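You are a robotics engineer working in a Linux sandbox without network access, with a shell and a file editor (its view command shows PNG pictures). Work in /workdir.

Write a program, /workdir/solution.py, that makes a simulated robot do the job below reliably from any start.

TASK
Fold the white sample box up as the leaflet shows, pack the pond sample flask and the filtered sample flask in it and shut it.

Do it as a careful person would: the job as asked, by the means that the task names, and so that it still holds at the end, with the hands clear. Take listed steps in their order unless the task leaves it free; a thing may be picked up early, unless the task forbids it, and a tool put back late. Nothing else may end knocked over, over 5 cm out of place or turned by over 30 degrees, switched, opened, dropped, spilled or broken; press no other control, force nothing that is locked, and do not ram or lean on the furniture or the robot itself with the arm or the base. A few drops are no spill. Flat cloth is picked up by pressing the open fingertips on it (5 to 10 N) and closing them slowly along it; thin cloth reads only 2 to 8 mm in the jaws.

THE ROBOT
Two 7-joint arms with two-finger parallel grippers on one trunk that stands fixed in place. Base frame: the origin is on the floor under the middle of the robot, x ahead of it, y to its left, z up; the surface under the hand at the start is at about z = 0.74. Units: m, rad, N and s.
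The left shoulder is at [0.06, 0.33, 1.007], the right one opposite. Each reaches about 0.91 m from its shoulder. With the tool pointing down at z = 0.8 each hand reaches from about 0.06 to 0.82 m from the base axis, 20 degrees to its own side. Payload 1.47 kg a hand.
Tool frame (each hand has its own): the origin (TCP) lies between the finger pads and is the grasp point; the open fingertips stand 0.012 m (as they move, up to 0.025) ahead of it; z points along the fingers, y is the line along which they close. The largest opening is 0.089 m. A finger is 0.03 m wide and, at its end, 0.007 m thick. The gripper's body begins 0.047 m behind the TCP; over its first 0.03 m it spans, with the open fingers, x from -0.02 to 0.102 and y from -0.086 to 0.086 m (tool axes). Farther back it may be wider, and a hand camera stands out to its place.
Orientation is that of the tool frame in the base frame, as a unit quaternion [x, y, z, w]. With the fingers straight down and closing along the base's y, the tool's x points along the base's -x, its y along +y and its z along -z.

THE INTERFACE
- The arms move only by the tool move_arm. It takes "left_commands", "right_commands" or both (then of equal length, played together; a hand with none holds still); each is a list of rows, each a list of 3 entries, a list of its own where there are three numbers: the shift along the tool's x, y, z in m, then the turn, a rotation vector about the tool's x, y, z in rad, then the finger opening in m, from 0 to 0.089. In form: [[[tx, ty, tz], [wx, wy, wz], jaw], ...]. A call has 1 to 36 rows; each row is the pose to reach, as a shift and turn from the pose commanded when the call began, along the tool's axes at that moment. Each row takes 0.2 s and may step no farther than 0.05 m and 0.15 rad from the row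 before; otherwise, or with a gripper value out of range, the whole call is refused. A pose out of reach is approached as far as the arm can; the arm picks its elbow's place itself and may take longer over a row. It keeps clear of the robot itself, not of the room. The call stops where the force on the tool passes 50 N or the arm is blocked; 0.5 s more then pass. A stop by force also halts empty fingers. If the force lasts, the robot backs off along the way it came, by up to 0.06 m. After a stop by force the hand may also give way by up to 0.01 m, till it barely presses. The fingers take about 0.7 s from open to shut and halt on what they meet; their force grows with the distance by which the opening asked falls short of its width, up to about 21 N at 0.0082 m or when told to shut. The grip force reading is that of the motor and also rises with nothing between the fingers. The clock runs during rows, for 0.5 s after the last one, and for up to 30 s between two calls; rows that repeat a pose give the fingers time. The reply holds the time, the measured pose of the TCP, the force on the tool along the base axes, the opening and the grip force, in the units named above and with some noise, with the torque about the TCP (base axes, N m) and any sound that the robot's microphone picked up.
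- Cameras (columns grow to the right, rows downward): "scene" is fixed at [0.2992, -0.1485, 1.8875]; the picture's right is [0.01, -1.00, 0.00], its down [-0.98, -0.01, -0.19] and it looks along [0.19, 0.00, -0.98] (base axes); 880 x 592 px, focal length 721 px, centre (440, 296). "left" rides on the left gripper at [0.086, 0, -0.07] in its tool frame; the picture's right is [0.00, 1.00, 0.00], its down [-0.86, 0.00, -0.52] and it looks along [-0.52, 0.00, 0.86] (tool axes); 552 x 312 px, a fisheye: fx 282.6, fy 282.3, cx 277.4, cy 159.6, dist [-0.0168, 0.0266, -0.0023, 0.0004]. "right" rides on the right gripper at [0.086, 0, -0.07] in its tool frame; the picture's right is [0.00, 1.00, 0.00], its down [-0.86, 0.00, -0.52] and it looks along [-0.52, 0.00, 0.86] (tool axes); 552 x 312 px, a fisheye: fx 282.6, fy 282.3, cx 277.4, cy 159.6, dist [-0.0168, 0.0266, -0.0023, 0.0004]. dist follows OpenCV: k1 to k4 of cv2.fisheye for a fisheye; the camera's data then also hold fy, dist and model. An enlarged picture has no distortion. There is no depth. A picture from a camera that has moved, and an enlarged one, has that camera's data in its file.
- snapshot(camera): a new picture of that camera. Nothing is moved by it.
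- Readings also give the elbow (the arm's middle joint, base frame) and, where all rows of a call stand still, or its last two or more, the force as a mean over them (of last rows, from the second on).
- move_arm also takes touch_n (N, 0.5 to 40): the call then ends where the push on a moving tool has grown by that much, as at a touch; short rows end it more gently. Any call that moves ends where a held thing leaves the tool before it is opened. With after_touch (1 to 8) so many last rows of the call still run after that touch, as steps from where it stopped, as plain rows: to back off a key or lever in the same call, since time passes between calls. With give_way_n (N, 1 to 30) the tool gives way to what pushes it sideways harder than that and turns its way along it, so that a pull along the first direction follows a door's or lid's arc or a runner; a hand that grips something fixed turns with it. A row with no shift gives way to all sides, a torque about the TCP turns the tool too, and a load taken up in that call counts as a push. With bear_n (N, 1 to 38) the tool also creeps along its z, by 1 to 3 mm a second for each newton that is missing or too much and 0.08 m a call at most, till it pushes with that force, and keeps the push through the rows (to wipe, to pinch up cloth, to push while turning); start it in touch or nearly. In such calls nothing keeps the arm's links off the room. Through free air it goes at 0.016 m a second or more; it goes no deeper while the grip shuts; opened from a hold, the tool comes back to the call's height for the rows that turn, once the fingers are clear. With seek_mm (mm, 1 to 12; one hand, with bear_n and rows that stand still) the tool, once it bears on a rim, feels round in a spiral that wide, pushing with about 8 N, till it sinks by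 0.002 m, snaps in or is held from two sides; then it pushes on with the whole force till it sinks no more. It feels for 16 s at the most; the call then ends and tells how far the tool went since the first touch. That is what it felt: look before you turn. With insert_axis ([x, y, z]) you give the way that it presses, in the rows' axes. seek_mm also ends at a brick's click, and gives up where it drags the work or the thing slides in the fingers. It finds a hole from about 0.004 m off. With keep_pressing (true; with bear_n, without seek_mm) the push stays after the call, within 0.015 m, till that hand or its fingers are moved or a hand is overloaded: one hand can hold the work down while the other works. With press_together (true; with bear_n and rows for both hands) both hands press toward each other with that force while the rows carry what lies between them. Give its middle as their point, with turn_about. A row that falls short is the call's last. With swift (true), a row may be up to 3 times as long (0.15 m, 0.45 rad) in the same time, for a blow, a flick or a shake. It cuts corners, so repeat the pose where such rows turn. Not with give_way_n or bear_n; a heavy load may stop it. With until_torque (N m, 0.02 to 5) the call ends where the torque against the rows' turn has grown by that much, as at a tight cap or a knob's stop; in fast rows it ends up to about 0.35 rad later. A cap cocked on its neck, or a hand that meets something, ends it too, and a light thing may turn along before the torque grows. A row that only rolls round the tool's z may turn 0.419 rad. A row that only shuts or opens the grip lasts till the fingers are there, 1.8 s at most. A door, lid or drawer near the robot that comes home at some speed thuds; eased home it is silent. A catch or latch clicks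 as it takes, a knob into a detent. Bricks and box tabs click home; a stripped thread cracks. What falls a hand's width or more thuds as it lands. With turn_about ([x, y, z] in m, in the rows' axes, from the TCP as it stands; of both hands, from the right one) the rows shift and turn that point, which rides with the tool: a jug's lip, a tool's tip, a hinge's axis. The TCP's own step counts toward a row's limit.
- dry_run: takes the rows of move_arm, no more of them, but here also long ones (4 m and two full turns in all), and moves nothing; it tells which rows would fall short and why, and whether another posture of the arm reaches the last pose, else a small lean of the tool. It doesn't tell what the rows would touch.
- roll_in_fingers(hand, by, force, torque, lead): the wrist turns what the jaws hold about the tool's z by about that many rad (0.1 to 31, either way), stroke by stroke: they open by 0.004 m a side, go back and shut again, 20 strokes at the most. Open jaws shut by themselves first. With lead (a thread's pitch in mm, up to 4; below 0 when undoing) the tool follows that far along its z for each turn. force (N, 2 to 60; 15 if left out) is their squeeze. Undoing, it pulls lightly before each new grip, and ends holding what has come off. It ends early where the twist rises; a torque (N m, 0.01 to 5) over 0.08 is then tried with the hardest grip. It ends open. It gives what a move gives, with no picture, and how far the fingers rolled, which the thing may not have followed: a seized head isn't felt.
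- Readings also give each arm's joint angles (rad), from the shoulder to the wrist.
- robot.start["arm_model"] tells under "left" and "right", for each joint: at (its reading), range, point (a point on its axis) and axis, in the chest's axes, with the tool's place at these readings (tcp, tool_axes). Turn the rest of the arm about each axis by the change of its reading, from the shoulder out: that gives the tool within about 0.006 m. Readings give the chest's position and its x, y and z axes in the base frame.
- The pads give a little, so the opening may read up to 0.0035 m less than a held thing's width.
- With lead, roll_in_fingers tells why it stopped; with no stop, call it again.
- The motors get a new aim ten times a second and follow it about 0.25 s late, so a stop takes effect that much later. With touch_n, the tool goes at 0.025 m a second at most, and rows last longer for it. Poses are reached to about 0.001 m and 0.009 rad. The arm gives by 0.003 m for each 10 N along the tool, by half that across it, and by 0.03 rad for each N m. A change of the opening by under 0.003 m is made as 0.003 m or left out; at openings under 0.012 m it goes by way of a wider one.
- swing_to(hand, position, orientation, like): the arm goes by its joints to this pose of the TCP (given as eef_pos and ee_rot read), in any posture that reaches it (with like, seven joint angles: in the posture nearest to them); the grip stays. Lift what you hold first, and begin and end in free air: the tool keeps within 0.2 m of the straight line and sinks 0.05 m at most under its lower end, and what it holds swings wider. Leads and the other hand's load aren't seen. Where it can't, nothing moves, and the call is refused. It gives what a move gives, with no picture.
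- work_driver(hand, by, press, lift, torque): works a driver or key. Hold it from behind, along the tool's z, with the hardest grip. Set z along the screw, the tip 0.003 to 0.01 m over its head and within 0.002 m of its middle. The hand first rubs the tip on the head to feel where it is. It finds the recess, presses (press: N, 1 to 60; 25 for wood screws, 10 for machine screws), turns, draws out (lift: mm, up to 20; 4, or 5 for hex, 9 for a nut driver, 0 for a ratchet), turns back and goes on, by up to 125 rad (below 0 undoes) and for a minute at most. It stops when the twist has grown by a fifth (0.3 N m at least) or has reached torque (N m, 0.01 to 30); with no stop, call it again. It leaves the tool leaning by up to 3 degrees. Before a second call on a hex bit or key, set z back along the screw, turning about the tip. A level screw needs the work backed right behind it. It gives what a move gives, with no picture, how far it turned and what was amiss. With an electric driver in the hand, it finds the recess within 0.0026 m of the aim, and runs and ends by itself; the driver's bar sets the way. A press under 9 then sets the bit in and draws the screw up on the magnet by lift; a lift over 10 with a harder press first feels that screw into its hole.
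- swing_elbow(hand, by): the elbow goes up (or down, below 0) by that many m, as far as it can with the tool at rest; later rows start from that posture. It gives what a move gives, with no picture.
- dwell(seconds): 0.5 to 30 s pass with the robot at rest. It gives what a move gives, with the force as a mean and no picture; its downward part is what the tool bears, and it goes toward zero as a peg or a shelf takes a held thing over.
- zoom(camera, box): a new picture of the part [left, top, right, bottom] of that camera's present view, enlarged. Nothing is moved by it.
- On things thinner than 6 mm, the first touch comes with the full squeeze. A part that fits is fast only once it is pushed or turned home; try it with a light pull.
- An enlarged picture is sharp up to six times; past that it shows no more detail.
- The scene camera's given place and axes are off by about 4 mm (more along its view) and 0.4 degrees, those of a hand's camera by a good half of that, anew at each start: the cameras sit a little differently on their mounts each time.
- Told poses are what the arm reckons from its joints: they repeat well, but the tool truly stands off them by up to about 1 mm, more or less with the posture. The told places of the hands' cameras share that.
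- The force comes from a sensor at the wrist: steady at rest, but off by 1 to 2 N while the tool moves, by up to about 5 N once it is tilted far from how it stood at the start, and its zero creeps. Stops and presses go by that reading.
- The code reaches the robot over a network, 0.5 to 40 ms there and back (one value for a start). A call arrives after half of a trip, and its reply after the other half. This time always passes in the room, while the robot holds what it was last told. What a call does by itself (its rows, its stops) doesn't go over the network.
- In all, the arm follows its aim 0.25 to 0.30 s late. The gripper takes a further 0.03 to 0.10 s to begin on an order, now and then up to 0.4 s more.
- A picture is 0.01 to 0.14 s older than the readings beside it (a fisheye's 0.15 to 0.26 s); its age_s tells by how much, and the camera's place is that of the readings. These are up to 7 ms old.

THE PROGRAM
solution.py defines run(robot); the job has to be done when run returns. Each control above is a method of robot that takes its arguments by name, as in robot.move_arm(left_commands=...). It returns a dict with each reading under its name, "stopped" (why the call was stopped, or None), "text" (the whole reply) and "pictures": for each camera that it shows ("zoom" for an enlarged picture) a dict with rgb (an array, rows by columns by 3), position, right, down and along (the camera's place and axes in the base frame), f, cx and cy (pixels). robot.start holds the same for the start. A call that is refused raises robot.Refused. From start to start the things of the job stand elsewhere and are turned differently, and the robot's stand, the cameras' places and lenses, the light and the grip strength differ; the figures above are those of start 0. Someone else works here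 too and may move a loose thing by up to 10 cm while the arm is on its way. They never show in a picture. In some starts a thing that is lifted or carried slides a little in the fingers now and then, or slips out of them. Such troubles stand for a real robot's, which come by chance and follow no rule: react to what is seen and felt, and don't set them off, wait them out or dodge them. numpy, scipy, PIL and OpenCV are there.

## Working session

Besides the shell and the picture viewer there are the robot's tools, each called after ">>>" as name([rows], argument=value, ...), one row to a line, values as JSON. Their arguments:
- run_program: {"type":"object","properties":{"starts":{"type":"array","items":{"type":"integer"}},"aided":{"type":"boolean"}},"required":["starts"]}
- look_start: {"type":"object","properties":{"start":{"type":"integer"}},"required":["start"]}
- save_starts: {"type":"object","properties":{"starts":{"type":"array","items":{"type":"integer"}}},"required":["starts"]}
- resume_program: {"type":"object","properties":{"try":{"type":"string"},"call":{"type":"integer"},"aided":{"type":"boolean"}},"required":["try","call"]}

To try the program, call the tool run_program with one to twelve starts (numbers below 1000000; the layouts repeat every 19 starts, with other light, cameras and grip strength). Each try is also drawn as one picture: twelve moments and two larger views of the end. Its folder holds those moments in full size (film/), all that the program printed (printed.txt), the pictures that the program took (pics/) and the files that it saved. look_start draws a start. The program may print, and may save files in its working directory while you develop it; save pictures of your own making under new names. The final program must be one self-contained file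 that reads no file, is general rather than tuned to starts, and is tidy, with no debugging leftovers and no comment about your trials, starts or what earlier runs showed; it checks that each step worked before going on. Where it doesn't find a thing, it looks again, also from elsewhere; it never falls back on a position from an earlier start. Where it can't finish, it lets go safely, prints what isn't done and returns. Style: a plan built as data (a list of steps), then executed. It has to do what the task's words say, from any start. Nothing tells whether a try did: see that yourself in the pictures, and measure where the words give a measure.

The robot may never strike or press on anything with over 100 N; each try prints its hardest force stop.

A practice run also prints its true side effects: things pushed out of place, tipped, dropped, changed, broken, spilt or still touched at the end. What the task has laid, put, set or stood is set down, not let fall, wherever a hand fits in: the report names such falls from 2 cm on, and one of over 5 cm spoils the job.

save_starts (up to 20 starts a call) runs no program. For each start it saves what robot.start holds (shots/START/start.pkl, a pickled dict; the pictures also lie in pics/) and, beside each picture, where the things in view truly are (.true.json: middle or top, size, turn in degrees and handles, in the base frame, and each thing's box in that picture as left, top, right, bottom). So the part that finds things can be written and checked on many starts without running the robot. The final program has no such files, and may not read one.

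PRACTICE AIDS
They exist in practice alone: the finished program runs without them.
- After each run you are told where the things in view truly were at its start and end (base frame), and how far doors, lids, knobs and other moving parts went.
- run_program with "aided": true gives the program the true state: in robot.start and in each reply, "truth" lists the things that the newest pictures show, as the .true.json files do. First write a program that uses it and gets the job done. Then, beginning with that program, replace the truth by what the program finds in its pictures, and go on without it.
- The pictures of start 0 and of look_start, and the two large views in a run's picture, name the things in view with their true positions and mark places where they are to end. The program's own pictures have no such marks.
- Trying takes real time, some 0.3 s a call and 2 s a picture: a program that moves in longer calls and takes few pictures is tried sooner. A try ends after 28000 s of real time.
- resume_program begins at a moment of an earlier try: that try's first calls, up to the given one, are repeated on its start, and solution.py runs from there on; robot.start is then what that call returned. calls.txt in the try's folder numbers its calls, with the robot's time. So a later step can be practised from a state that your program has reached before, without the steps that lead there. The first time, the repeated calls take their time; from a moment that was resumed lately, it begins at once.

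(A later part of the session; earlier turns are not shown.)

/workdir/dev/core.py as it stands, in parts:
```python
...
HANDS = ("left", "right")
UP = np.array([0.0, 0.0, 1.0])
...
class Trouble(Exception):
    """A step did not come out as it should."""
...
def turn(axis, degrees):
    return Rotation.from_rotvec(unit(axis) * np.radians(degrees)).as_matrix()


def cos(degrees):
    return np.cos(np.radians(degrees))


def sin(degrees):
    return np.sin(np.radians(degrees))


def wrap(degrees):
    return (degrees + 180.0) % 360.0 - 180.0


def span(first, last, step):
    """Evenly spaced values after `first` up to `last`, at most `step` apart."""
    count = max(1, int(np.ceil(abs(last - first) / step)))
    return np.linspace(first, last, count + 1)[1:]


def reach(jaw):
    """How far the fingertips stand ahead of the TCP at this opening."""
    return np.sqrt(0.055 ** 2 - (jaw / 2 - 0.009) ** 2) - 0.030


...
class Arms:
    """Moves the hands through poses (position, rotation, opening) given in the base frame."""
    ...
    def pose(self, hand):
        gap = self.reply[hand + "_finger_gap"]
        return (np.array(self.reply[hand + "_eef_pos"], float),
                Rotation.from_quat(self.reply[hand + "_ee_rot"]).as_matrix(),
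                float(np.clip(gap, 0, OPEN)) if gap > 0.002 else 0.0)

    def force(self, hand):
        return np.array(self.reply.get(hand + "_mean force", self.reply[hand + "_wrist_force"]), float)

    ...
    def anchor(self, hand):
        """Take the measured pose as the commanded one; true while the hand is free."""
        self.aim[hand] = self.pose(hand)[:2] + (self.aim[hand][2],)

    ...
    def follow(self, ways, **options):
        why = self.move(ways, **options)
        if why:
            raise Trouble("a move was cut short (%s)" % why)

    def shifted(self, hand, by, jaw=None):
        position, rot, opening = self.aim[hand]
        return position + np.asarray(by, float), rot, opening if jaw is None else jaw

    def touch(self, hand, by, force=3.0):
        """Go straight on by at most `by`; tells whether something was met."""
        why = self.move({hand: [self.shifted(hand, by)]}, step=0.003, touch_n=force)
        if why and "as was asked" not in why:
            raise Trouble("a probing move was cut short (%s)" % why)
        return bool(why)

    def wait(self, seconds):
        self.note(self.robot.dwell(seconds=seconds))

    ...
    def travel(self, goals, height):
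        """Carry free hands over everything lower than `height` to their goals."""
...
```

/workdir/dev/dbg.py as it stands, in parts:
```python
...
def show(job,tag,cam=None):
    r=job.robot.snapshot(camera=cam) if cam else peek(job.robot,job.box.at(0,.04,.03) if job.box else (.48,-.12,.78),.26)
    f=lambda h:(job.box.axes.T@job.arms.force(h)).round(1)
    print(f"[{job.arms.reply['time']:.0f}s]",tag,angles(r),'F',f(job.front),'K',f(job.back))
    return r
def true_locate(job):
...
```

```bash
cd /workdir && ls && cat mk.sh && cat dev/core.py
```

```text
__pycache__
a.png
b.png
dev
m0.png
m12.png
m18.png
m6.png
mk.sh
pics
runs
shots
solution.py
start0
#!/bin/sh
cd /workdir; cat dev/core.py dev/job.py dev/dbg.py dev/$1.py > solution.py; python3 -m py_compile solution.py
import numpy as np
import cv2
from scipy.spatial.transform import Rotation

HANDS = ("left", "right")
UP = np.array([0.0, 0.0, 1.0])
OPEN = 0.089


class Trouble(Exception):
    """A step did not come out as it should."""


def unit(v):
    v = np.asarray(v, float)
    return v / np.linalg.norm(v)


def turn(axis, degrees):
    return Rotation.from_rotvec(unit(axis) * np.radians(degrees)).as_matrix()


def cos(degrees):
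    return np.cos(np.radians(degrees))


def sin(degrees):
    return np.sin(np.radians(degrees))


def wrap(degrees):
    return (degrees + 180.0) % 360.0 - 180.0


def span(first, last, step):
    """Evenly spaced values after `first` up to `last`, at most `step` apart."""
    count = max(1, int(np.ceil(abs(last - first) / step)))
    return np.linspace(first, last, count + 1)[1:]


def reach(jaw):
    """How far the fingertips stand ahead of the TCP at this opening."""
    return np.sqrt(0.055 ** 2 - (jaw / 2 - 0.009) ** 2) - 0.030


def attitude(heading, lean=(0.0, 0.0)):
    """Fingers down, camera side toward `heading`, wrist leaning by `lean` (base x, y; degrees)."""
    upright = turn(UP, heading) @ np.diag([1.0, -1.0, -1.0])
    return Rotation.from_rotvec(np.radians([-lean[1], lean[0], 0.0])).as_matrix() @ upright


def heading_and_lean(rot):
    """The inverse of attitude()."""
    top = -rot[:, 2]
    lean = top[:2] / max(np.hypot(*top[:2]), 1e-9) * np.degrees(np.arccos(np.clip(top[2], -1, 1)))
    side = (attitude(0.0, lean) @ np.diag([1.0, -1.0, -1.0])).T @ rot[:, 0]
    return np.degrees(np.arctan2(side[1], side[0])), lean


class Arms:
    """Moves the hands through poses (position, rotation, opening) given in the base frame."""

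    def __init__(self, robot):
        self.robot = robot
        self.reply = robot.start
        self.aim = {h: self.pose(h) for h in HANDS}
        self.heard = []

    def pose(self, hand):
        gap = self.reply[hand + "_finger_gap"]
        return (np.array(self.reply[hand + "_eef_pos"], float),
                Rotation.from_quat(self.reply[hand + "_ee_rot"]).as_matrix(),
                float(np.clip(gap, 0, OPEN)) if gap > 0.002 else 0.0)

    def force(self, hand):
        return np.array(self.reply.get(hand + "_mean force", self.reply[hand + "_wrist_force"]), float)

    def note(self, reply):
        self.reply = reply
        self.heard += [str(v) for k, v in reply.items() if "sound" in k]
        return reply

    def anchor(self, hand):
        """Take the measured pose as the commanded one; true while the hand is free."""
        self.aim[hand] = self.pose(hand)[:2] + (self.aim[hand][2],)

    def move(self, ways, step=0.035, swivel=0.13, **options):
        """Play a list of poses for each hand; returns why the robot stopped, or None."""
        rows = {h: [] for h in ways}
        here = {h: self.aim[h] for h in ways}
        for i in range(max(len(w) for w in ways.values())):
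            goal = {h: w[min(i, len(w) - 1)] for h, w in ways.items()}
            twist = {h: Rotation.from_matrix(here[h][1].T @ goal[h][1]).as_rotvec() for h in ways}
            count = int(np.ceil(max(max(np.linalg.norm(goal[h][0] - here[h][0]) / step,
                                        np.linalg.norm(twist[h]) / swivel, 1e-6) for h in ways)))
            for h in ways:
                for t in np.arange(1, count + 1) / count:
                    rows[h].append((here[h][0] + t * (goal[h][0] - here[h][0]),
                                    here[h][1] @ Rotation.from_rotvec(t * twist[h]).as_matrix(), goal[h][2]))
            here = goal
        for first in range(0, max(len(r) for r in rows.values()), 36):
            commands = {}
            for h in ways:
                origin, axes, _ = self.aim[h]
                part = rows[h][first:first + 36]
                commands[h + "_commands"] = [
                    [(axes.T @ (p - origin)).tolist(), Rotation.from_matrix(axes.T @ r).as_rotvec().tolist(), float(j)]
                    for p, r, j in part]
                self.aim[h] = part[-1]
            reply = self.note(self.robot.move_arm(**commands, **options))
            short = [k + ": " + str(v) for k, v in reply.items() if "short" in k]
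            why = reply["stopped"] or (short[0] if short else None)
            if why:
                for h in ways:
                    self.anchor(h)
                return why
        return None

    def follow(self, ways, **options):
        why = self.move(ways, **options)
        if why:
            raise Trouble("a move was cut short (%s)" % why)

    def shifted(self, hand, by, jaw=None):
        position, rot, opening = self.aim[hand]
        return position + np.asarray(by, float), rot, opening if jaw is None else jaw

    def touch(self, hand, by, force=3.0):
        """Go straight on by at most `by`; tells whether something was met."""
        why = self.move({hand: [self.shifted(hand, by)]}, step=0.003, touch_n=force)
        if why and "as was asked" not in why:
            raise Trouble("a probing move was cut short (%s)" % why)
        return bool(why)

    def wait(self, seconds):
        self.note(self.robot.dwell(seconds=seconds))

    def way_to(self, hand, goal, height):
        """Up, across and down to `goal`, turning the wrist the way round that its stop allows."""
        position, rot, jaw = self.aim[hand]
        sign = 1 if hand == "left" else -1

        def unwound(pose):
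            heading, lean = heading_and_lean(pose[1])
            outward = np.degrees(np.arctan2(pose[0][1] - 0.33 * sign, pose[0][0] - 0.06))
            return outward + wrap(heading - outward), lean

        (h0, l0), (h1, l1) = unwound(self.aim[hand]), unwound(goal)
        start = np.r_[position[:2], max(position[2], height)]
        end = np.r_[goal[0][:2], max(goal[0][2], height)]
        count = int(np.ceil(max(np.linalg.norm(end - start) / 0.034, (abs(h1 - h0) + np.linalg.norm(l1 - l0)) / 7.0, 1)))
        way = [(start, rot, jaw)]
        for t in np.arange(1, count + 1) / count:
            way.append((start + t * (end - start), attitude(h0 + t * (h1 - h0), l0 + t * (l1 - l0)), goal[2]))
        return way

    def travel(self, goals, height):
        """Carry free hands over everything lower than `height` to their goals."""
        self.follow({h: self.way_to(h, g, height) for h, g in goals.items()})
        for h in goals:
            self.anchor(h)
        self.follow({h: [g] for h, g in goals.items()}, step=0.025)
        for h in goals:
            self.anchor(h)
```

```bash
cd /workdir && cat dev/job.py dev/dbg.py dev/t1.py && cat dev/e4.py && ls runs runs/015*
```

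```text
class Frame:
    """The box's own axes: X toward the side nearer the robot, Y toward the lid, Z up from the table."""

    def __init__(self, centre, yaw, table):
        self.origin = np.array([centre[0], centre[1], table])
        self.yaw = yaw
        self.axes = turn(UP, yaw) @ np.diag([-1.0 if cos(yaw) > 0 else 1.0, 1.0, 1.0])

    def at(self, x, y, z):
        return self.origin + self.axes @ np.array([x, y, z], float)

    def along(self, x, y, z=0.0):
        return self.axes @ np.array([x, y, z], float)

    def local(self, point):
        return (np.asarray(point) - self.origin) @ self.axes

    def attitude(self, camera, lean=(0.0, 0.0)):
        side = self.along(*camera)
        return attitude(np.degrees(np.arctan2(side[1], side[0])), self.along(*lean)[:2])


def fingertip(point, rot, toward=None, jaw=0.0):
    """The pose that has the shut tip's lowest corner at the height of `point`, and its middle
    over that point or else its foremost corner in the direction `toward` level with it."""
    corners = np.array([[x, y, 0.0] for x in (-0.014, 0.014) for y in (-0.007, 0.007)]) @ rot.T
    position = np.asarray(point, float) - rot[:, 2] * reach(jaw) - UP * corners[:, 2].min()
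    if toward is not None:
        position = position - toward * (corners @ toward).max()
    return position, rot, jaw


class Job:
    def __init__(self, robot):
        self.robot = robot
        self.arms = Arms(robot)
        self.table = 0.74
        self.edge = None
        self.box = None
        self.front, self.back = HANDS

    def locate(self):
        true_locate(self)

    def clear(self, height=0.17):
        return self.table + height

    def rise(self, hand, by=0.03):
        self.arms.follow({hand: [self.arms.shifted(hand, UP * by)]}, step=0.015)
        self.arms.anchor(hand)

    def park(self, hand):
        sign = 1 if hand == "left" else -1
        self.arms.travel({hand: (np.array([0.42, 0.30 * sign - 0.1, self.clear(0.25)]), attitude(0), 0.0)}, self.clear())

    def land(self, hand, pose):
        """Bring a fingertip down on the card or the table."""
        self.arms.travel({hand: (pose[0] + UP * 0.012,) + pose[1:]}, self.clear())
        if not self.arms.touch(hand, -UP * 0.02):
            raise Trouble("nothing under the %s fingertip" % hand)

    def bear(self, hand, force):
        self.arms.follow({hand: [self.arms.aim[hand]] * 10}, bear_n=force, keep_pressing=True,
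                         insert_axis=(self.arms.aim[hand][1].T @ -UP).tolist())

    def feel_edge(self):
        hand, y = "right", -0.3
        self.arms.travel({hand: fingertip([0.235, y, self.table + 0.015], attitude(90))}, self.clear())
        if not self.arms.touch(hand, -UP * 0.028):
            self.arms.touch(hand, [0.25, 0, 0])
        self.edge = self.arms.pose(hand)[0][0] + 0.009
        self.arms.follow({hand: [self.arms.shifted(hand, [-0.005, 0, 0.0]), self.arms.shifted(hand, [-0.005, 0, 0.05])]})

    def drag(self, centre, yaw):
        spots = {self.front: (0, -0.05, 0.003), self.back: (0, 0.19, 0.003)}
        rots = {h: attitude(180, (0, 15 if h == "left" else -15)) for h in HANDS}
        poses = {h: fingertip(self.box.at(*spots[h]), rots[h]) for h in HANDS}
        self.arms.travel({h: (p[0] + UP * 0.012,) + p[1:] for h, p in poses.items()}, self.clear())
        for h in HANDS:
            self.arms.touch(h, -UP * 0.02)
        self.arms.follow({h: [self.arms.shifted(h, -UP * 0.005)] * 3 for h in HANDS})
        show(self, 'pressed')
        ways = {h: [] for h in HANDS}
        for t in span(0, 1, 0.04):
            box = Frame(self.box.origin[:2] * (1 - t) + np.array(centre) * t, self.box.yaw + t * wrap(yaw - self.box.yaw), self.table)
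            for h in HANDS:
                ways[h].append(self.arms.shifted(h, box.at(*spots[h]) - self.box.at(*spots[h])))
        self.arms.follow(ways, step=0.01)
        show(self, 'dragged')
        self.arms.follow({h: [self.arms.shifted(h, UP * 0.04)] for h in HANDS}, step=0.01)

# ---------------------------------------------------------------- development only
import pickle
from scipy.spatial import cKDTree
np.set_printoptions(precision=4,suppress=True,linewidth=200)
def truth(r): return {t['name'].replace('white sample box','box').replace('box ',''):t for t in r.get('truth',[])}
SHORT={'right side':'RS','left side':'LS','right front ear':'RFE','left front ear':'LFE','right back ear':'RBE','left back ear':'LBE','front wall':'FW','wall top':'WT','inner wall':'IW','back wall':'BW','lid':'LID','lid flap':'FL','right lid wing':'RW','left lid wing':'LW'}
def angles(r):
    t=truth(r); b=t.get('box')
    return ' '.join(f"{v}={t[k]['now']:.0f}" for k,v in SHORT.items() if k in t and abs(t[k]['now'])>=1)+(f" box={b['centre']} {b['yaw']} t{b['tilt']}" if b else '')
def true_pose(r):
    t=truth(r); c=np.array(t['box']['centre'],float); num=0j
    for k,m in {'right side':.0865,'left side':-.0865,'back wall':.0715j,'front wall':-.0715j}.items():
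        if k in t: num+=complex(*(np.array(t[k]['pivot'][:2])-c[:2]))*np.conj(m)
    for k,m in {'lid':.1307j,'lid flap':.2636j}.items():
        if k in t and t[k]['pivot'][2]<.744: num+=complex(*(np.array(t[k]['pivot'][:2])-c[:2]))*np.conj(m)
    y=t['box']['yaw']
    return c[:2],(y+np.clip(wrap(np.degrees(np.angle(num))-y),-.5,.5) if abs(num)>0 else y)
def _boxpts(lo,hi,d=.007):
    g=[np.linspace(a,b,max(2,int((b-a)/d)+2)) for a,b in zip(lo,hi)]
    P=np.stack(np.meshgrid(*g,indexing='ij'),-1); m=np.ones(P.shape[:3],bool); m[1:-1,1:-1,1:-1]=False
    return P[m]
def _cyl(r,z0,z1):
    a,z=np.meshgrid(np.linspace(0,6.28,36),np.arange(z0,z1,.008)); return np.c_[r*np.cos(a).ravel(),r*np.sin(a).ravel(),z.ravel()]
_BODY=np.vstack([_boxpts([-.035,-.052,-.15],[.035,.052,-.047]),_cyl(.04,-.18,-.15),_cyl(.048,-.29,-.18),_boxpts([.076,-.014,-.098],[.108,.014,-.065]),_boxpts([-.062,-.02,-.118],[-.035,.02,-.082]),np.linspace([.035,0,-.12],[.086,0,-.085],10)])
def hand_points(pose):
    p,R,j=pose; t=reach(j); P=[_BODY]
    ky,kz=np.interp(j,[0,.04,.089],[.053,.07,.086]),np.interp(j,[0,.04,.089],[-.04,-.048,-.068])
    for s in (1,-1):
        F=[_boxpts([-.015,j/2,t-.04],[.015,j/2+.007,t]),_boxpts([-.012,j/2,t-.045],[.012,j/2+.014,t-.01])]
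        F+=[np.linspace([x,j/2+.016,t-.043],[x,ky,kz+.003],10) for x in (-.012,0,.012)]+[np.linspace([x,.05,-.08],[x,ky,kz],8) for x in (-.012,0,.012)]
        P.append(np.vstack(F)*[1,s,1])
    return np.vstack(P)@R.T+p
_move=Arms.move
def _dbg_move(self,ways,**kw):
    n=max(len(w) for w in ways.values()); best=(9,0)
    for i in sorted(set(np.linspace(0,n-1,min(n,8)).astype(int))):
        ps={h:(ways[h][min(i,len(ways[h])-1)] if h in ways else self.pose(h)) for h in HANDS}
        if np.linalg.norm(ps['left'][0]-ps['right'][0])<.35:
            best=min(best,(cKDTree(hand_points(ps['left'])).query(hand_points(ps['right']),distance_upper_bound=.05)[0].min(),i))
    if best[0]<.02: print(f'   !! hands {best[0]*1000:.0f} mm apart at {best[1]}/{n}')
    why=_move(self,ways,**kw)
    for k,v in self.reply.items():
        if not (k.startswith(('left_','right_','chest','stopped in')) or 'joints allow' in k or k in ('stopped','text','time','truth','pictures','arm_model')): print('   note:',k,'=',str(v)[:200])
    if why and 'as was asked' not in why: print('   stop:',why[:150],[self.reply[h+'_joint angles'] for h in ways])
    return why
Arms.move=_dbg_move
def project_(pic,P):
    d=np.asarray(P,float)-pic['position']; return np.array([pic['cx']+pic['f']*(d@pic['right'])/(d@pic['along']),pic['cy']+pic['f']*(d@pic['down'])/(d@pic['along'])])
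_SC={}
def peek(robot,P=(.48,-.12,.78),half=.3):
    if 'p' not in _SC: _SC['p']=robot.start['pictures']['scene'] if 'scene' in robot.start.get('pictures',{}) else robot.snapshot(camera='scene')['pictures']['scene']
    pic=_SC['p']; u,v=project_(pic,P); w=min(439,half*pic['f']/np.linalg.norm(np.array(P)-pic['position'])); hh=w*592/880
    u=np.clip(u,w,880-w); v=np.clip(v,hh,592-hh)
    return robot.zoom(camera='scene',box=[int(u-w),int(v-hh),int(u+w),int(v+hh)])
def show(job,tag,cam=None):
    r=job.robot.snapshot(camera=cam) if cam else peek(job.robot,job.box.at(0,.04,.03) if job.box else (.48,-.12,.78),.26)
    f=lambda h:(job.box.axes.T@job.arms.force(h)).round(1)
    print(f"[{job.arms.reply['time']:.0f}s]",tag,angles(r),'F',f(job.front),'K',f(job.back))
    return r
def true_locate(job):
    r=peek(job.robot,half=.6)
    if 'box' not in truth(r):
        for h in HANDS:
            r=job.robot.snapshot(camera=h)
            if 'box' in truth(r): break
    c,y=true_pose(r)
    job.box=Frame(c,y,job.table)
    job.front,job.back=('left','right') if job.box.axes[1,1]<0 else ('right','left')
def run(robot):
    j=Job(robot); j.locate(); j.feel_edge(); print('edge',j.edge,robot.start and j.arms.reply['right_joint angles'])
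    j.drag([j.edge+.12,-.15],180); show(j,'end'); print([j.arms.reply[h+'_joint angles'] for h in HANDS])
def run(robot):
    b=Bot(robot); c,B=boxpose(robot.start)
    W=lambda x,y,z: c+B@[x,y,z]
    RL=frame(B@[0.25,0.3,-1],x=B@[0,-1,0])
    pl=tip(W(-.07,0,.003),RL)
    RR=frame([0,0,-1],x=B@[1,0,0])
    def T(x,z): return (tip(W(x,0,z),RR,0,x=-.015),RR,0)
    def show(tag):
        print(tag,(B.T@b.force('right')).round(1),angles(robot.snapshot(camera='right')))
    b.go(right=[T(.152,.15),T(.152,.015)])
    b.swing('left',pl+.15*UP,RL); b.go(left=[(pl+.02*UP,RL,0)])
    b.go(left=[(pl-.01*UP,RL,0)],touch_n=4,step=.004)
    b.go(right=[T(.152,-.01)],touch_n=3,step=.003)
    b.go(left=[(None,)]*10,bear_n=30,keep_pressing=True,insert_axis=(RL.T@-UP).tolist())
    p=b.pose('right')[0]-.001*UP
    b.go(right=[(p,),(p+B@[-.008,0,0],)],step=.004)
    for i in range(12):
        b.go(right=[(b.cmd['right'][0]+B@[-.002,0,0],)]*3,sync=False)
        if (B.T@b.force('right'))[0]>13: break
    show('in')
    p=b.cmd['right'][0]; L=.056
    b.go(right=[(p+B@[L*(np.cos(a)-1),0,L*np.sin(a)],) for a in np.radians(np.arange(3,56,3))]+[(None,)]*2,sync=False); show('pivot')
    b.go(right=[(b.cmd['right'][0]+B@[.04,0,.005],)],sync=False,step=.01); show('free')
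    H=.0865-.006
    def A(d):
        a=np.radians(d)
        if d<=90: return T(H+.0595*np.cos(a)+.0015*np.sin(a),max(.003,.0015+.0595*np.sin(a)-.015))
        return T(H+.0445*np.cos(a)+.0015*np.sin(a),.0015+.0445*np.sin(a)-.0015*np.cos(a))
    b.go(right=[T(.155,.05),T(.155,.006)],step=.02)
    a0=20
    for a1,t in ((140,0),(140,0),(140,0),(140,3),(140,6),(140,12),(140,25),(140,30),(140,60)):
        b.go(right=[A(d) for d in np.r_[np.arange(a0,a1,8),a1,a1,a1]],sync=False,step=.01)
        for k in range(0,t,30): b.take(robot.dwell(seconds=min(30,t-k)))
        show(f'held {t}')
        b.go(right=[A(d) for d in np.arange(a1,55,-8)],sync=False,step=.02); show('  rest')
        a0=60
    robot.dwell(seconds=30); show('30s')
runs:
002_start10
003_start17
004_start17
005_start17
006_start17
007_start17
008_start17
009_start17
010_start17
011_start17
012_start17
013_start17
014_start17
015_start15

runs/015_start15:
calls.txt
film
film.png
pics
printed.txt
solution.py
```

View /workdir/runs/015_start15/film.png

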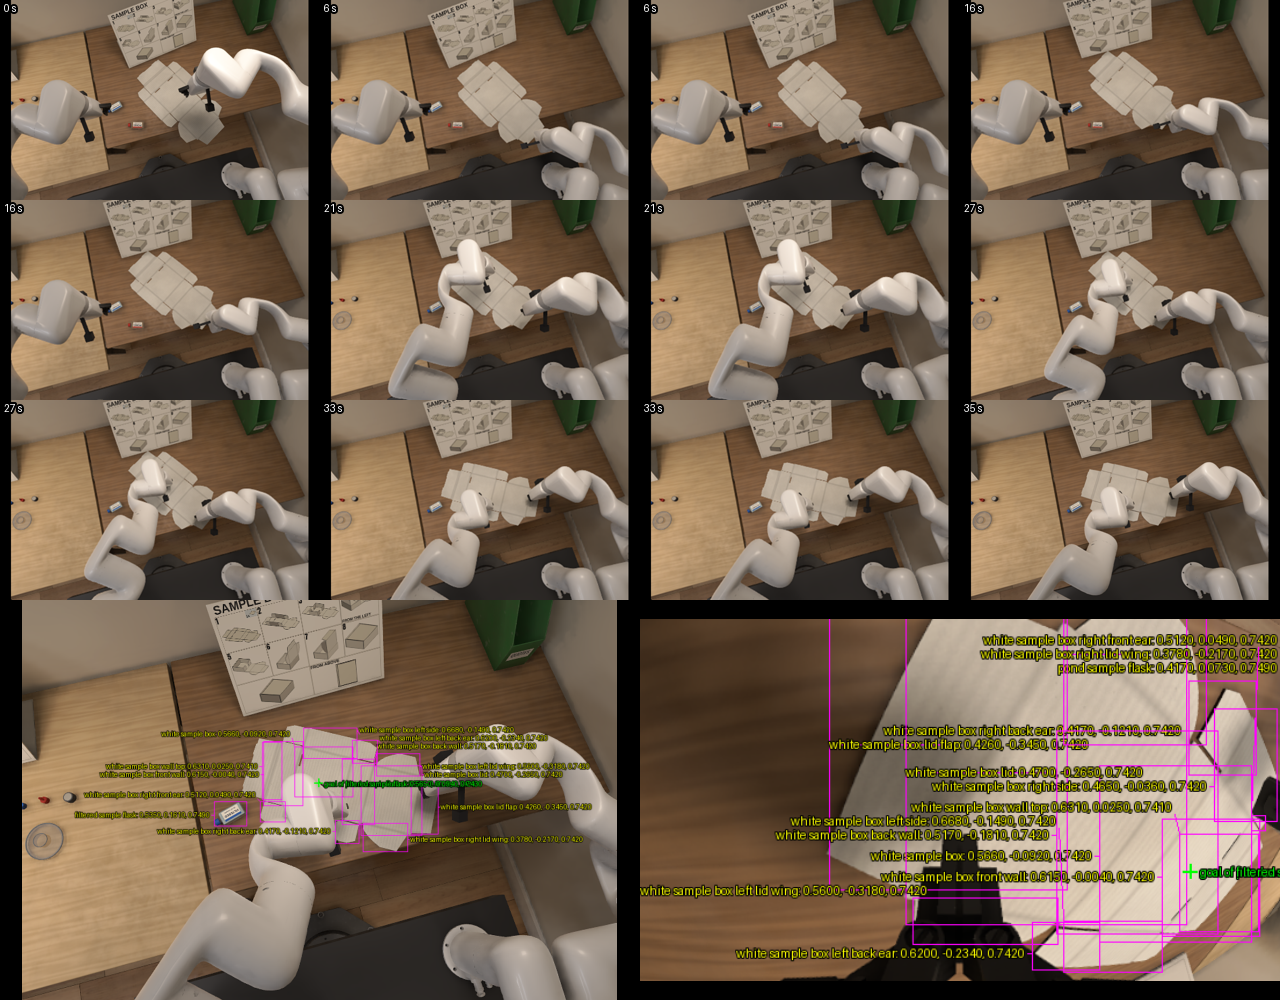

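View /workdir/start0/pics/000_scene.png

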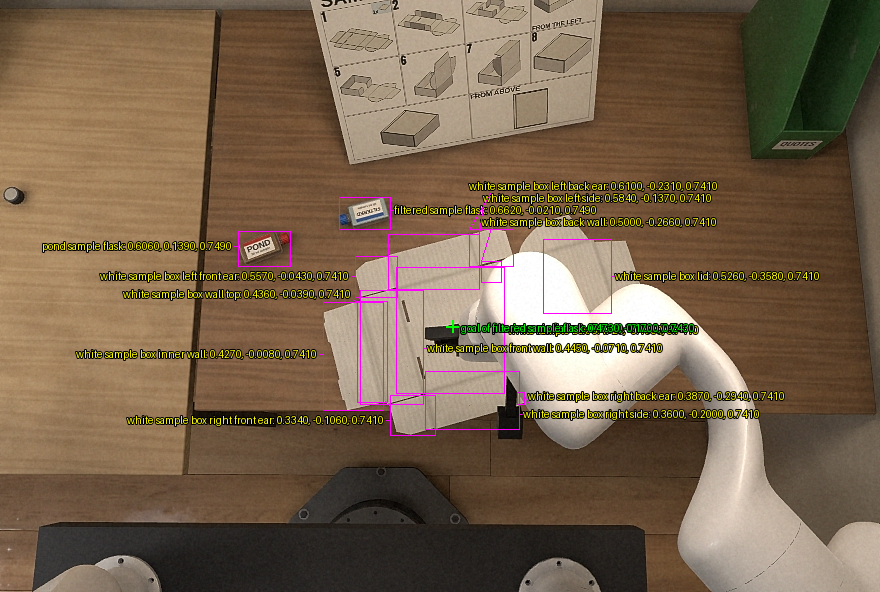

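```bash
cd /workdir && cat runs/015_start15/printed.txt; cat runs/015_start15/calls.txt | cut -c1-200; ls runs/015_start15/pics; python3 -c "
import json
for t in json.load(open('shots/17/pics/000_scene.true.json')) if True else []:
    print(t)
" 2>&1 | cut -c1-400 | head -40
```

```text
edge 0.336 [1.339, -1.41, -1.381, 2.833, -1.337, 1.473, -0.538]
[28s] pressed  box=[0.609, -0.127, 0.741] 124.0 t0 F [3.  1.5 5.9] K [-0.5  2.8 10.6]
[34s] dragged  box=[0.567, -0.092, 0.741] 151.0 t0 F [-1.7 -2.8  5.2] K [2.4 3.8 8.9]
[35s] end  box=[0.566, -0.092, 0.742] 151.0 t0 F [-0.3  0.2 -0.4] K [ 0.  -0.1  0.1]
[[1.332, 0.579, -0.614, 1.913, 0.824, 0.707, -2.948], [1.501, -1.59, -1.503, 2.363, -1.34, 1.459, -2.424]]
1 0.0 s zoom
2 3.4 s move_arm
3 5.8 s move_arm
4 8.4 s move_arm
5 15.6 s move_arm
6 16.8 s move_arm
7 21.2 s move_arm
8 22.9 s move_arm
9 24.8 s move_arm
10 26.7 s move_arm
11 27.8 s move_arm
12 27.9 s zoom
13 33.5 s move_arm
14 33.5 s zoom
15 35.0 s move_arm
16 35.0 s zoom
000_left.json
000_left.png
000_right.json
000_right.png
000_scene.json
000_scene.png
001_zoom.json
001_zoom.png
016_zoom.json
016_zoom.png
019_zoom.json
019_zoom.png
021_zoom.json
021_zoom.png
time_s
things
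```

```bash
cd /workdir && python3 - <<'E'
import json,numpy as np
for s in range(19):
    T={}
    for c in ('scene','left','right'):
        for t in json.load(open(f'shots/{s}/pics/000_{c}.true.json'))['things']: T[t['name']]=t
    o=[]
    for k in ('white sample box','pond sample flask','filtered sample flask'):
        t=T.get(k); o.append(f"{t['centre'][0]:.2f},{t['centre'][1]:.2f},{t['yaw']:.0f}" if t else '-')
    print(s,o)
print(T['pond sample flask']); print(T['white sample box']); print(T.get('white sample box lid'))
E
cat dev/base.py | sed -n 1,200p | grep -n "def project" -A14
```

```text
0 ['0.47,-0.17,-164', '0.61,0.14,-68', '0.66,-0.02,106']
1 ['0.58,-0.03,144', '0.48,0.23,130', '0.75,0.18,-43']
2 ['0.54,-0.27,5', '0.47,0.13,-26', '0.57,0.12,139']
3 ['0.54,-0.10,142', '0.62,0.15,-161', '0.41,0.08,90']
4 ['0.60,-0.13,170', '0.42,0.19,-114', '0.43,0.07,-102']
5 ['0.47,-0.07,173', '0.42,0.20,11', '0.61,0.20,89']
6 ['0.52,-0.22,154', '0.47,0.06,55', '0.36,-0.01,162']
7 ['0.51,-0.20,-152', '0.52,0.11,128', '0.63,0.04,58']
8 ['0.54,0.03,-168', '0.73,0.17,-31', '0.77,0.26,21']
9 ['0.42,-0.19,-147', '0.62,0.02,70', '0.41,0.08,51']
10 ['0.52,-0.01,-163', '0.55,0.33,-94', '0.71,0.20,174']
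11 ['0.53,-0.18,-158', '0.42,0.18,166', '0.65,0.09,-164']
12 ['0.58,-0.06,170', '0.43,0.17,178', '0.64,0.21,169']
13 ['0.59,-0.14,-167', '0.47,0.21,58', '0.71,0.11,-17']
14 ['0.48,-0.25,153', '0.41,0.02,-120', '0.57,0.06,87']
15 ['0.54,-0.15,119', '0.42,0.07,74', '0.54,0.16,107']
16 ['0.56,-0.12,180', '0.41,0.19,-91', '0.58,0.19,-75']
17 ['0.53,-0.06,-172', '0.55,0.22,-119', '0.66,0.16,-19']
18 ['0.62,-0.22,-177', '0.50,0.15,-98', '0.70,0.10,33']
{'name': 'pond sample flask', 'centre': [0.501, 0.155, 0.749], 'size': [0.081, 0.038, 0.018], 'yaw': -98.0, 'tilt': 0, 'foot_top_z': [0.74, 0.758], 'box': [488, 110, 529, 143]}
{'name': 'white sample box', 'centre': [0.616, -0.218, 0.741], 'size': [0.173, 0.143, 0.003], 'yaw': -177.0, 'tilt': 0, 'foot_top_z': [0.74, 0.743], 'box': [214, 132, 323, 232]}
{'name': 'white sample box lid', 'centre': [0.627, -0.415, 0.741], 'moves': 'turns', 'axis': [-1.0, -0.06, 0.0], 'pivot': [0.624, -0.349, 0.741], 'now': 0.0, 'shut_open': [90.0, 0.0], 'box': [98, 142, 199, 233]}
79:def project(pic,P):
80-    d=np.asarray(P,float)-pic['position']; x,y,z=d@pic['right'],d@pic['down'],d@pic['along']
81-    if pic.get('model')=='fisheye':
82-        r=np.hypot(x,y)+1e-9; t=np.arctan2(r,z); k=pic['dist']; td=t*(1+k[0]*t**2+k[1]*t**4+k[2]*t**6+k[3]*t**8)
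83-        return np.stack([pic['cx']+pic['f']*td*x/r,pic['cy']+pic['fy']*td*y/r],-1)
84-    return np.stack([pic['cx']+pic['f']*x/z,pic['cy']+pic['f']*y/z],-1)
85-def zoomat(b,P,half=0.2,cam='scene'):
86-    pic=b.r.start['pictures']['scene'] if 'scene' in b.r.start.get('pictures',{}) else None
87-    if pic is None:
88-        if not hasattr(b,'scene'): b.scene=b.r.snapshot(camera='scene')['pictures']['scene']
89-        pic=b.scene
90-    u,v=project(pic,P); w=half*pic['f']/np.linalg.norm(np.array(P)-pic['position']); hh=w*592/880
91-    u=np.clip(u,w,880-w); v=np.clip(v,hh,592-hh)
92-    return b.r.zoom(camera='scene',box=[int(u-w),int(v-hh),int(u+w),int(v+hh)])
93-UP=np.array([0,0,1.])
```

```bash
cd /workdir && cat > dev/job.py <<'E'


class Frame:
    """The box's own axes: X toward the side nearer the robot, Y toward the lid, Z up from the table."""

    def __init__(self, centre, yaw, table):
        self.origin = np.array([centre[0], centre[1], table])
        self.yaw = yaw
        self.axes = turn(UP, yaw) @ np.diag([-1.0 if cos(yaw) > 0 else 1.0, 1.0, 1.0])

    def at(self, x, y, z):
        return self.origin + self.axes @ np.array([x, y, z], float)

    def along(self, x, y, z=0.0):
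        return self.axes @ np.array([x, y, z], float)

    def local(self, point):
        return (np.asarray(point) - self.origin) @ self.axes

    def attitude(self, camera, lean=(0.0, 0.0)):
        side = self.along(*camera)
        return attitude(np.degrees(np.arctan2(side[1], side[0])), self.along(*lean)[:2])


def fingertip(point, rot, toward=None, jaw=0.0):
    """The pose that has the shut tip's lowest corner at the height of `point`, and its middle
    over that point or else its foremost corner in the direction `toward` level with it."""
    corners = np.array([[x, y, 0.0] for x in (-0.014, 0.014) for y in (-0.007 - jaw / 2, 0.007 + jaw / 2)]) @ rot.T
    position = np.asarray(point, float) - rot[:, 2] * reach(jaw) - UP * corners[:, 2].min()
    if toward is not None:
        position = position - toward * (corners @ toward).max()
    return position, rot, jaw


class Job:
    def __init__(self, robot):
        self.robot = robot
        self.arms = Arms(robot)
        self.table = 0.74
        self.edge = None
        self.box = None
        self.front, self.back = HANDS

    def locate(self):
        true_locate(self)

    def clear(self, height=0.17):
        return self.table + height

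    def rise(self, *hands, by=0.03):
        self.arms.follow({h: [self.arms.shifted(h, UP * by)] for h in hands}, step=0.015)
        for h in hands:
            self.arms.anchor(h)

    def rest_pose(self, hand):
        sign = 1 if hand == "left" else -1
        return np.array([0.40, 0.30 * sign - 0.1, self.clear(0.25)]), attitude(45 * sign), 0.0

    def park(self, *hands):
        self.arms.travel({h: self.rest_pose(h) for h in hands}, self.clear())

    def hover(self, poses, height=0.17):
        self.arms.travel({h: (p[0] + UP * 0.008,) + p[1:] for h, p in poses.items()}, self.clear(height))

    def land(self, hand):
        """Bring a hovering fingertip down; tells whether it met the card or the table."""
        return self.arms.touch(hand, -UP * 0.014)

    def bear(self, hand, force):
        self.arms.follow({hand: [self.arms.aim[hand]] * 10}, bear_n=force, keep_pressing=True,
                         insert_axis=(self.arms.aim[hand][1].T @ -UP).tolist())

    def let_up(self, hand):
        self.arms.anchor(hand)
        self.rise(hand)

    def feel_edge(self):
        hand = "right"
        y = min(self.box.at(x, y, 0)[1] for x, y in ((.146, .128), (-.146, .128), (.146, -.128), (-.146, -.128), (.1335, .2375), (-.1335, .2375),
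                                                     (.066, .315), (-.066, .315), (.085, -.198), (-.085, -.198))) - 0.05
        self.arms.travel({hand: fingertip([0.235, y, self.table + 0.015], attitude(-90))}, self.clear())
        if not self.arms.touch(hand, -UP * 0.028):
            self.arms.touch(hand, [0.25, 0, 0])
        self.edge = self.arms.pose(hand)[0][0] + 0.009
        self.arms.follow({hand: [self.arms.shifted(hand, [-0.005, 0, 0.0]), self.arms.shifted(hand, [-0.005, 0, 0.05])]})

    def drag(self, centre, yaw):
        far = max(y for y in np.arange(0.05, 0.2, 0.01) if y < 0.06 or self.box.at(0, y, 0)[0] > self.edge + 0.035)
        spots = {self.front: (0, far - 0.24, 0.003), self.back: (0, far, 0.003)}
        rots = {"left": attitude(90, (0, 10)), "right": attitude(-90, (0, -10))}
        self.hover({h: fingertip(self.box.at(*spots[h]), rots[h]) for h in HANDS})
        for h in HANDS:
            self.land(h)
        self.arms.follow({h: [self.arms.shifted(h, -UP * 0.009)] * 3 for h in HANDS})
        show(self, 'pressed')
        ways = {h: [] for h in HANDS}
        for t in span(0, 1, 0.04):
            box = Frame(self.box.origin[:2] * (1 - t) + np.array(centre) * t, self.box.yaw + t * wrap(yaw - self.box.yaw), self.table)
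            for h in HANDS:
                ways[h].append(self.arms.shifted(h, box.at(*spots[h]) - self.box.at(*spots[h])))
        self.arms.follow(ways, step=0.01)
        show(self, 'dragged')
        self.rise(*HANDS, by=0.04)

    def lift_edge(self, hand, hinge, out, length, preload, degrees=55):
        """Press the fingertip against a flat panel's edge and take the edge up by friction."""
        arms, outward = self.arms, self.box.along(*out)
        idle = arms.force(hand)
        arms.follow({hand: [arms.shifted(hand, -UP * 0.001), arms.shifted(hand, -UP * 0.001 - outward * 0.006)]}, step=0.004)
        for _ in range(14):
            arms.follow({hand: [arms.shifted(hand, -outward * 0.002)] * 3})
            if arms.force(hand) @ outward > preload:
                break
        else:
            raise Trouble("the fingertip did not meet the card's edge")
        show(self, 'in')
        radius = length - 0.0035
        arms.follow({hand: [arms.shifted(hand, radius * (outward * (cos(a) - 1) + UP * sin(a))) for a in span(0, degrees, 3)]})
        show(self, 'pivot')
        arms.follow({hand: [arms.shifted(hand, outward * 0.04 + UP * 0.005)]}, step=0.01)
        arms.anchor(hand)

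    def crease(self, hand, hinge, out, length, degrees, hold, start=20):
        """Push a panel that stands a little off the table over to this angle and keep it there."""
        arms, rot = self.arms, self.arms.aim[hand][1]
        outward, pivot = self.box.along(*out), self.box.at(*hinge, 0.0015)

        def pushing(angle):
            if angle <= 90:
                across, high = length * cos(angle) + 0.0015 * sin(angle) + 0.005, max(0.003, length * sin(angle) - 0.015)
            else:
                across, high = (length - 0.015) * cos(angle) + 0.0015 * sin(angle), (length - 0.015) * sin(angle) - 0.0015 * cos(angle)
                across += 0.005 * max(0, (125 - angle) / 35)
            return fingertip(pivot + outward * across + UP * high, rot, -outward)

        first = pushing(start)
        arms.follow({hand: [(first[0] + outward * 0.012 + UP * 0.04, rot, 0.0), (first[0] + outward * 0.012, rot, 0.0)]}, step=0.02)
        arms.follow({hand: [pushing(a) for a in span(start - 8, degrees, 8)]}, step=0.01)
        arms.wait(hold)
        show(self, 'held')
        arms.follow({hand: [pushing(a) for a in span(degrees, 60, 8)]}, step=0.02)
        arms.anchor(hand)

    def fold_side(self, sign):
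        box, holder, hand = self.box, self.front, self.back
        out = (sign, 0)
        self.hover({holder: fingertip(box.at(-0.055 * sign, 0, 0.003), box.attitude((-sign, 0), (0, -20))),
                    hand: fingertip(box.at(0.153 * sign, 0, 0), box.attitude((0, 1)), box.along(-sign, 0))})
        self.land(holder)
        print('table', self.land(hand))
        self.bear(holder, 30)
        self.lift_edge(hand, (0.0865 * sign, 0), out, 0.0595, 13)
        self.locate()
        self.crease(hand, (0.0865 * sign, 0), out, 0.0595, 138, 10)
        self.let_up(holder)
        show(self, 'side')
E
cat > dev/t1.py <<'E'
def run(robot):
    j=Job(robot); j.locate(); j.feel_edge(); print('edge',j.edge,robot.start and j.arms.reply['right_joint angles'])
    j.locate(); j.drag([j.edge+.115,-.16],180); show(j,'end'); print([j.arms.reply[h+'_joint angles'] for h in HANDS])
    j.locate()
    if abs(wrap(j.box.yaw-180))>8: return
    j.fold_side(-1); j.locate(); j.fold_side(1)
E
./mk.sh t1
```

```text
(no output)
```

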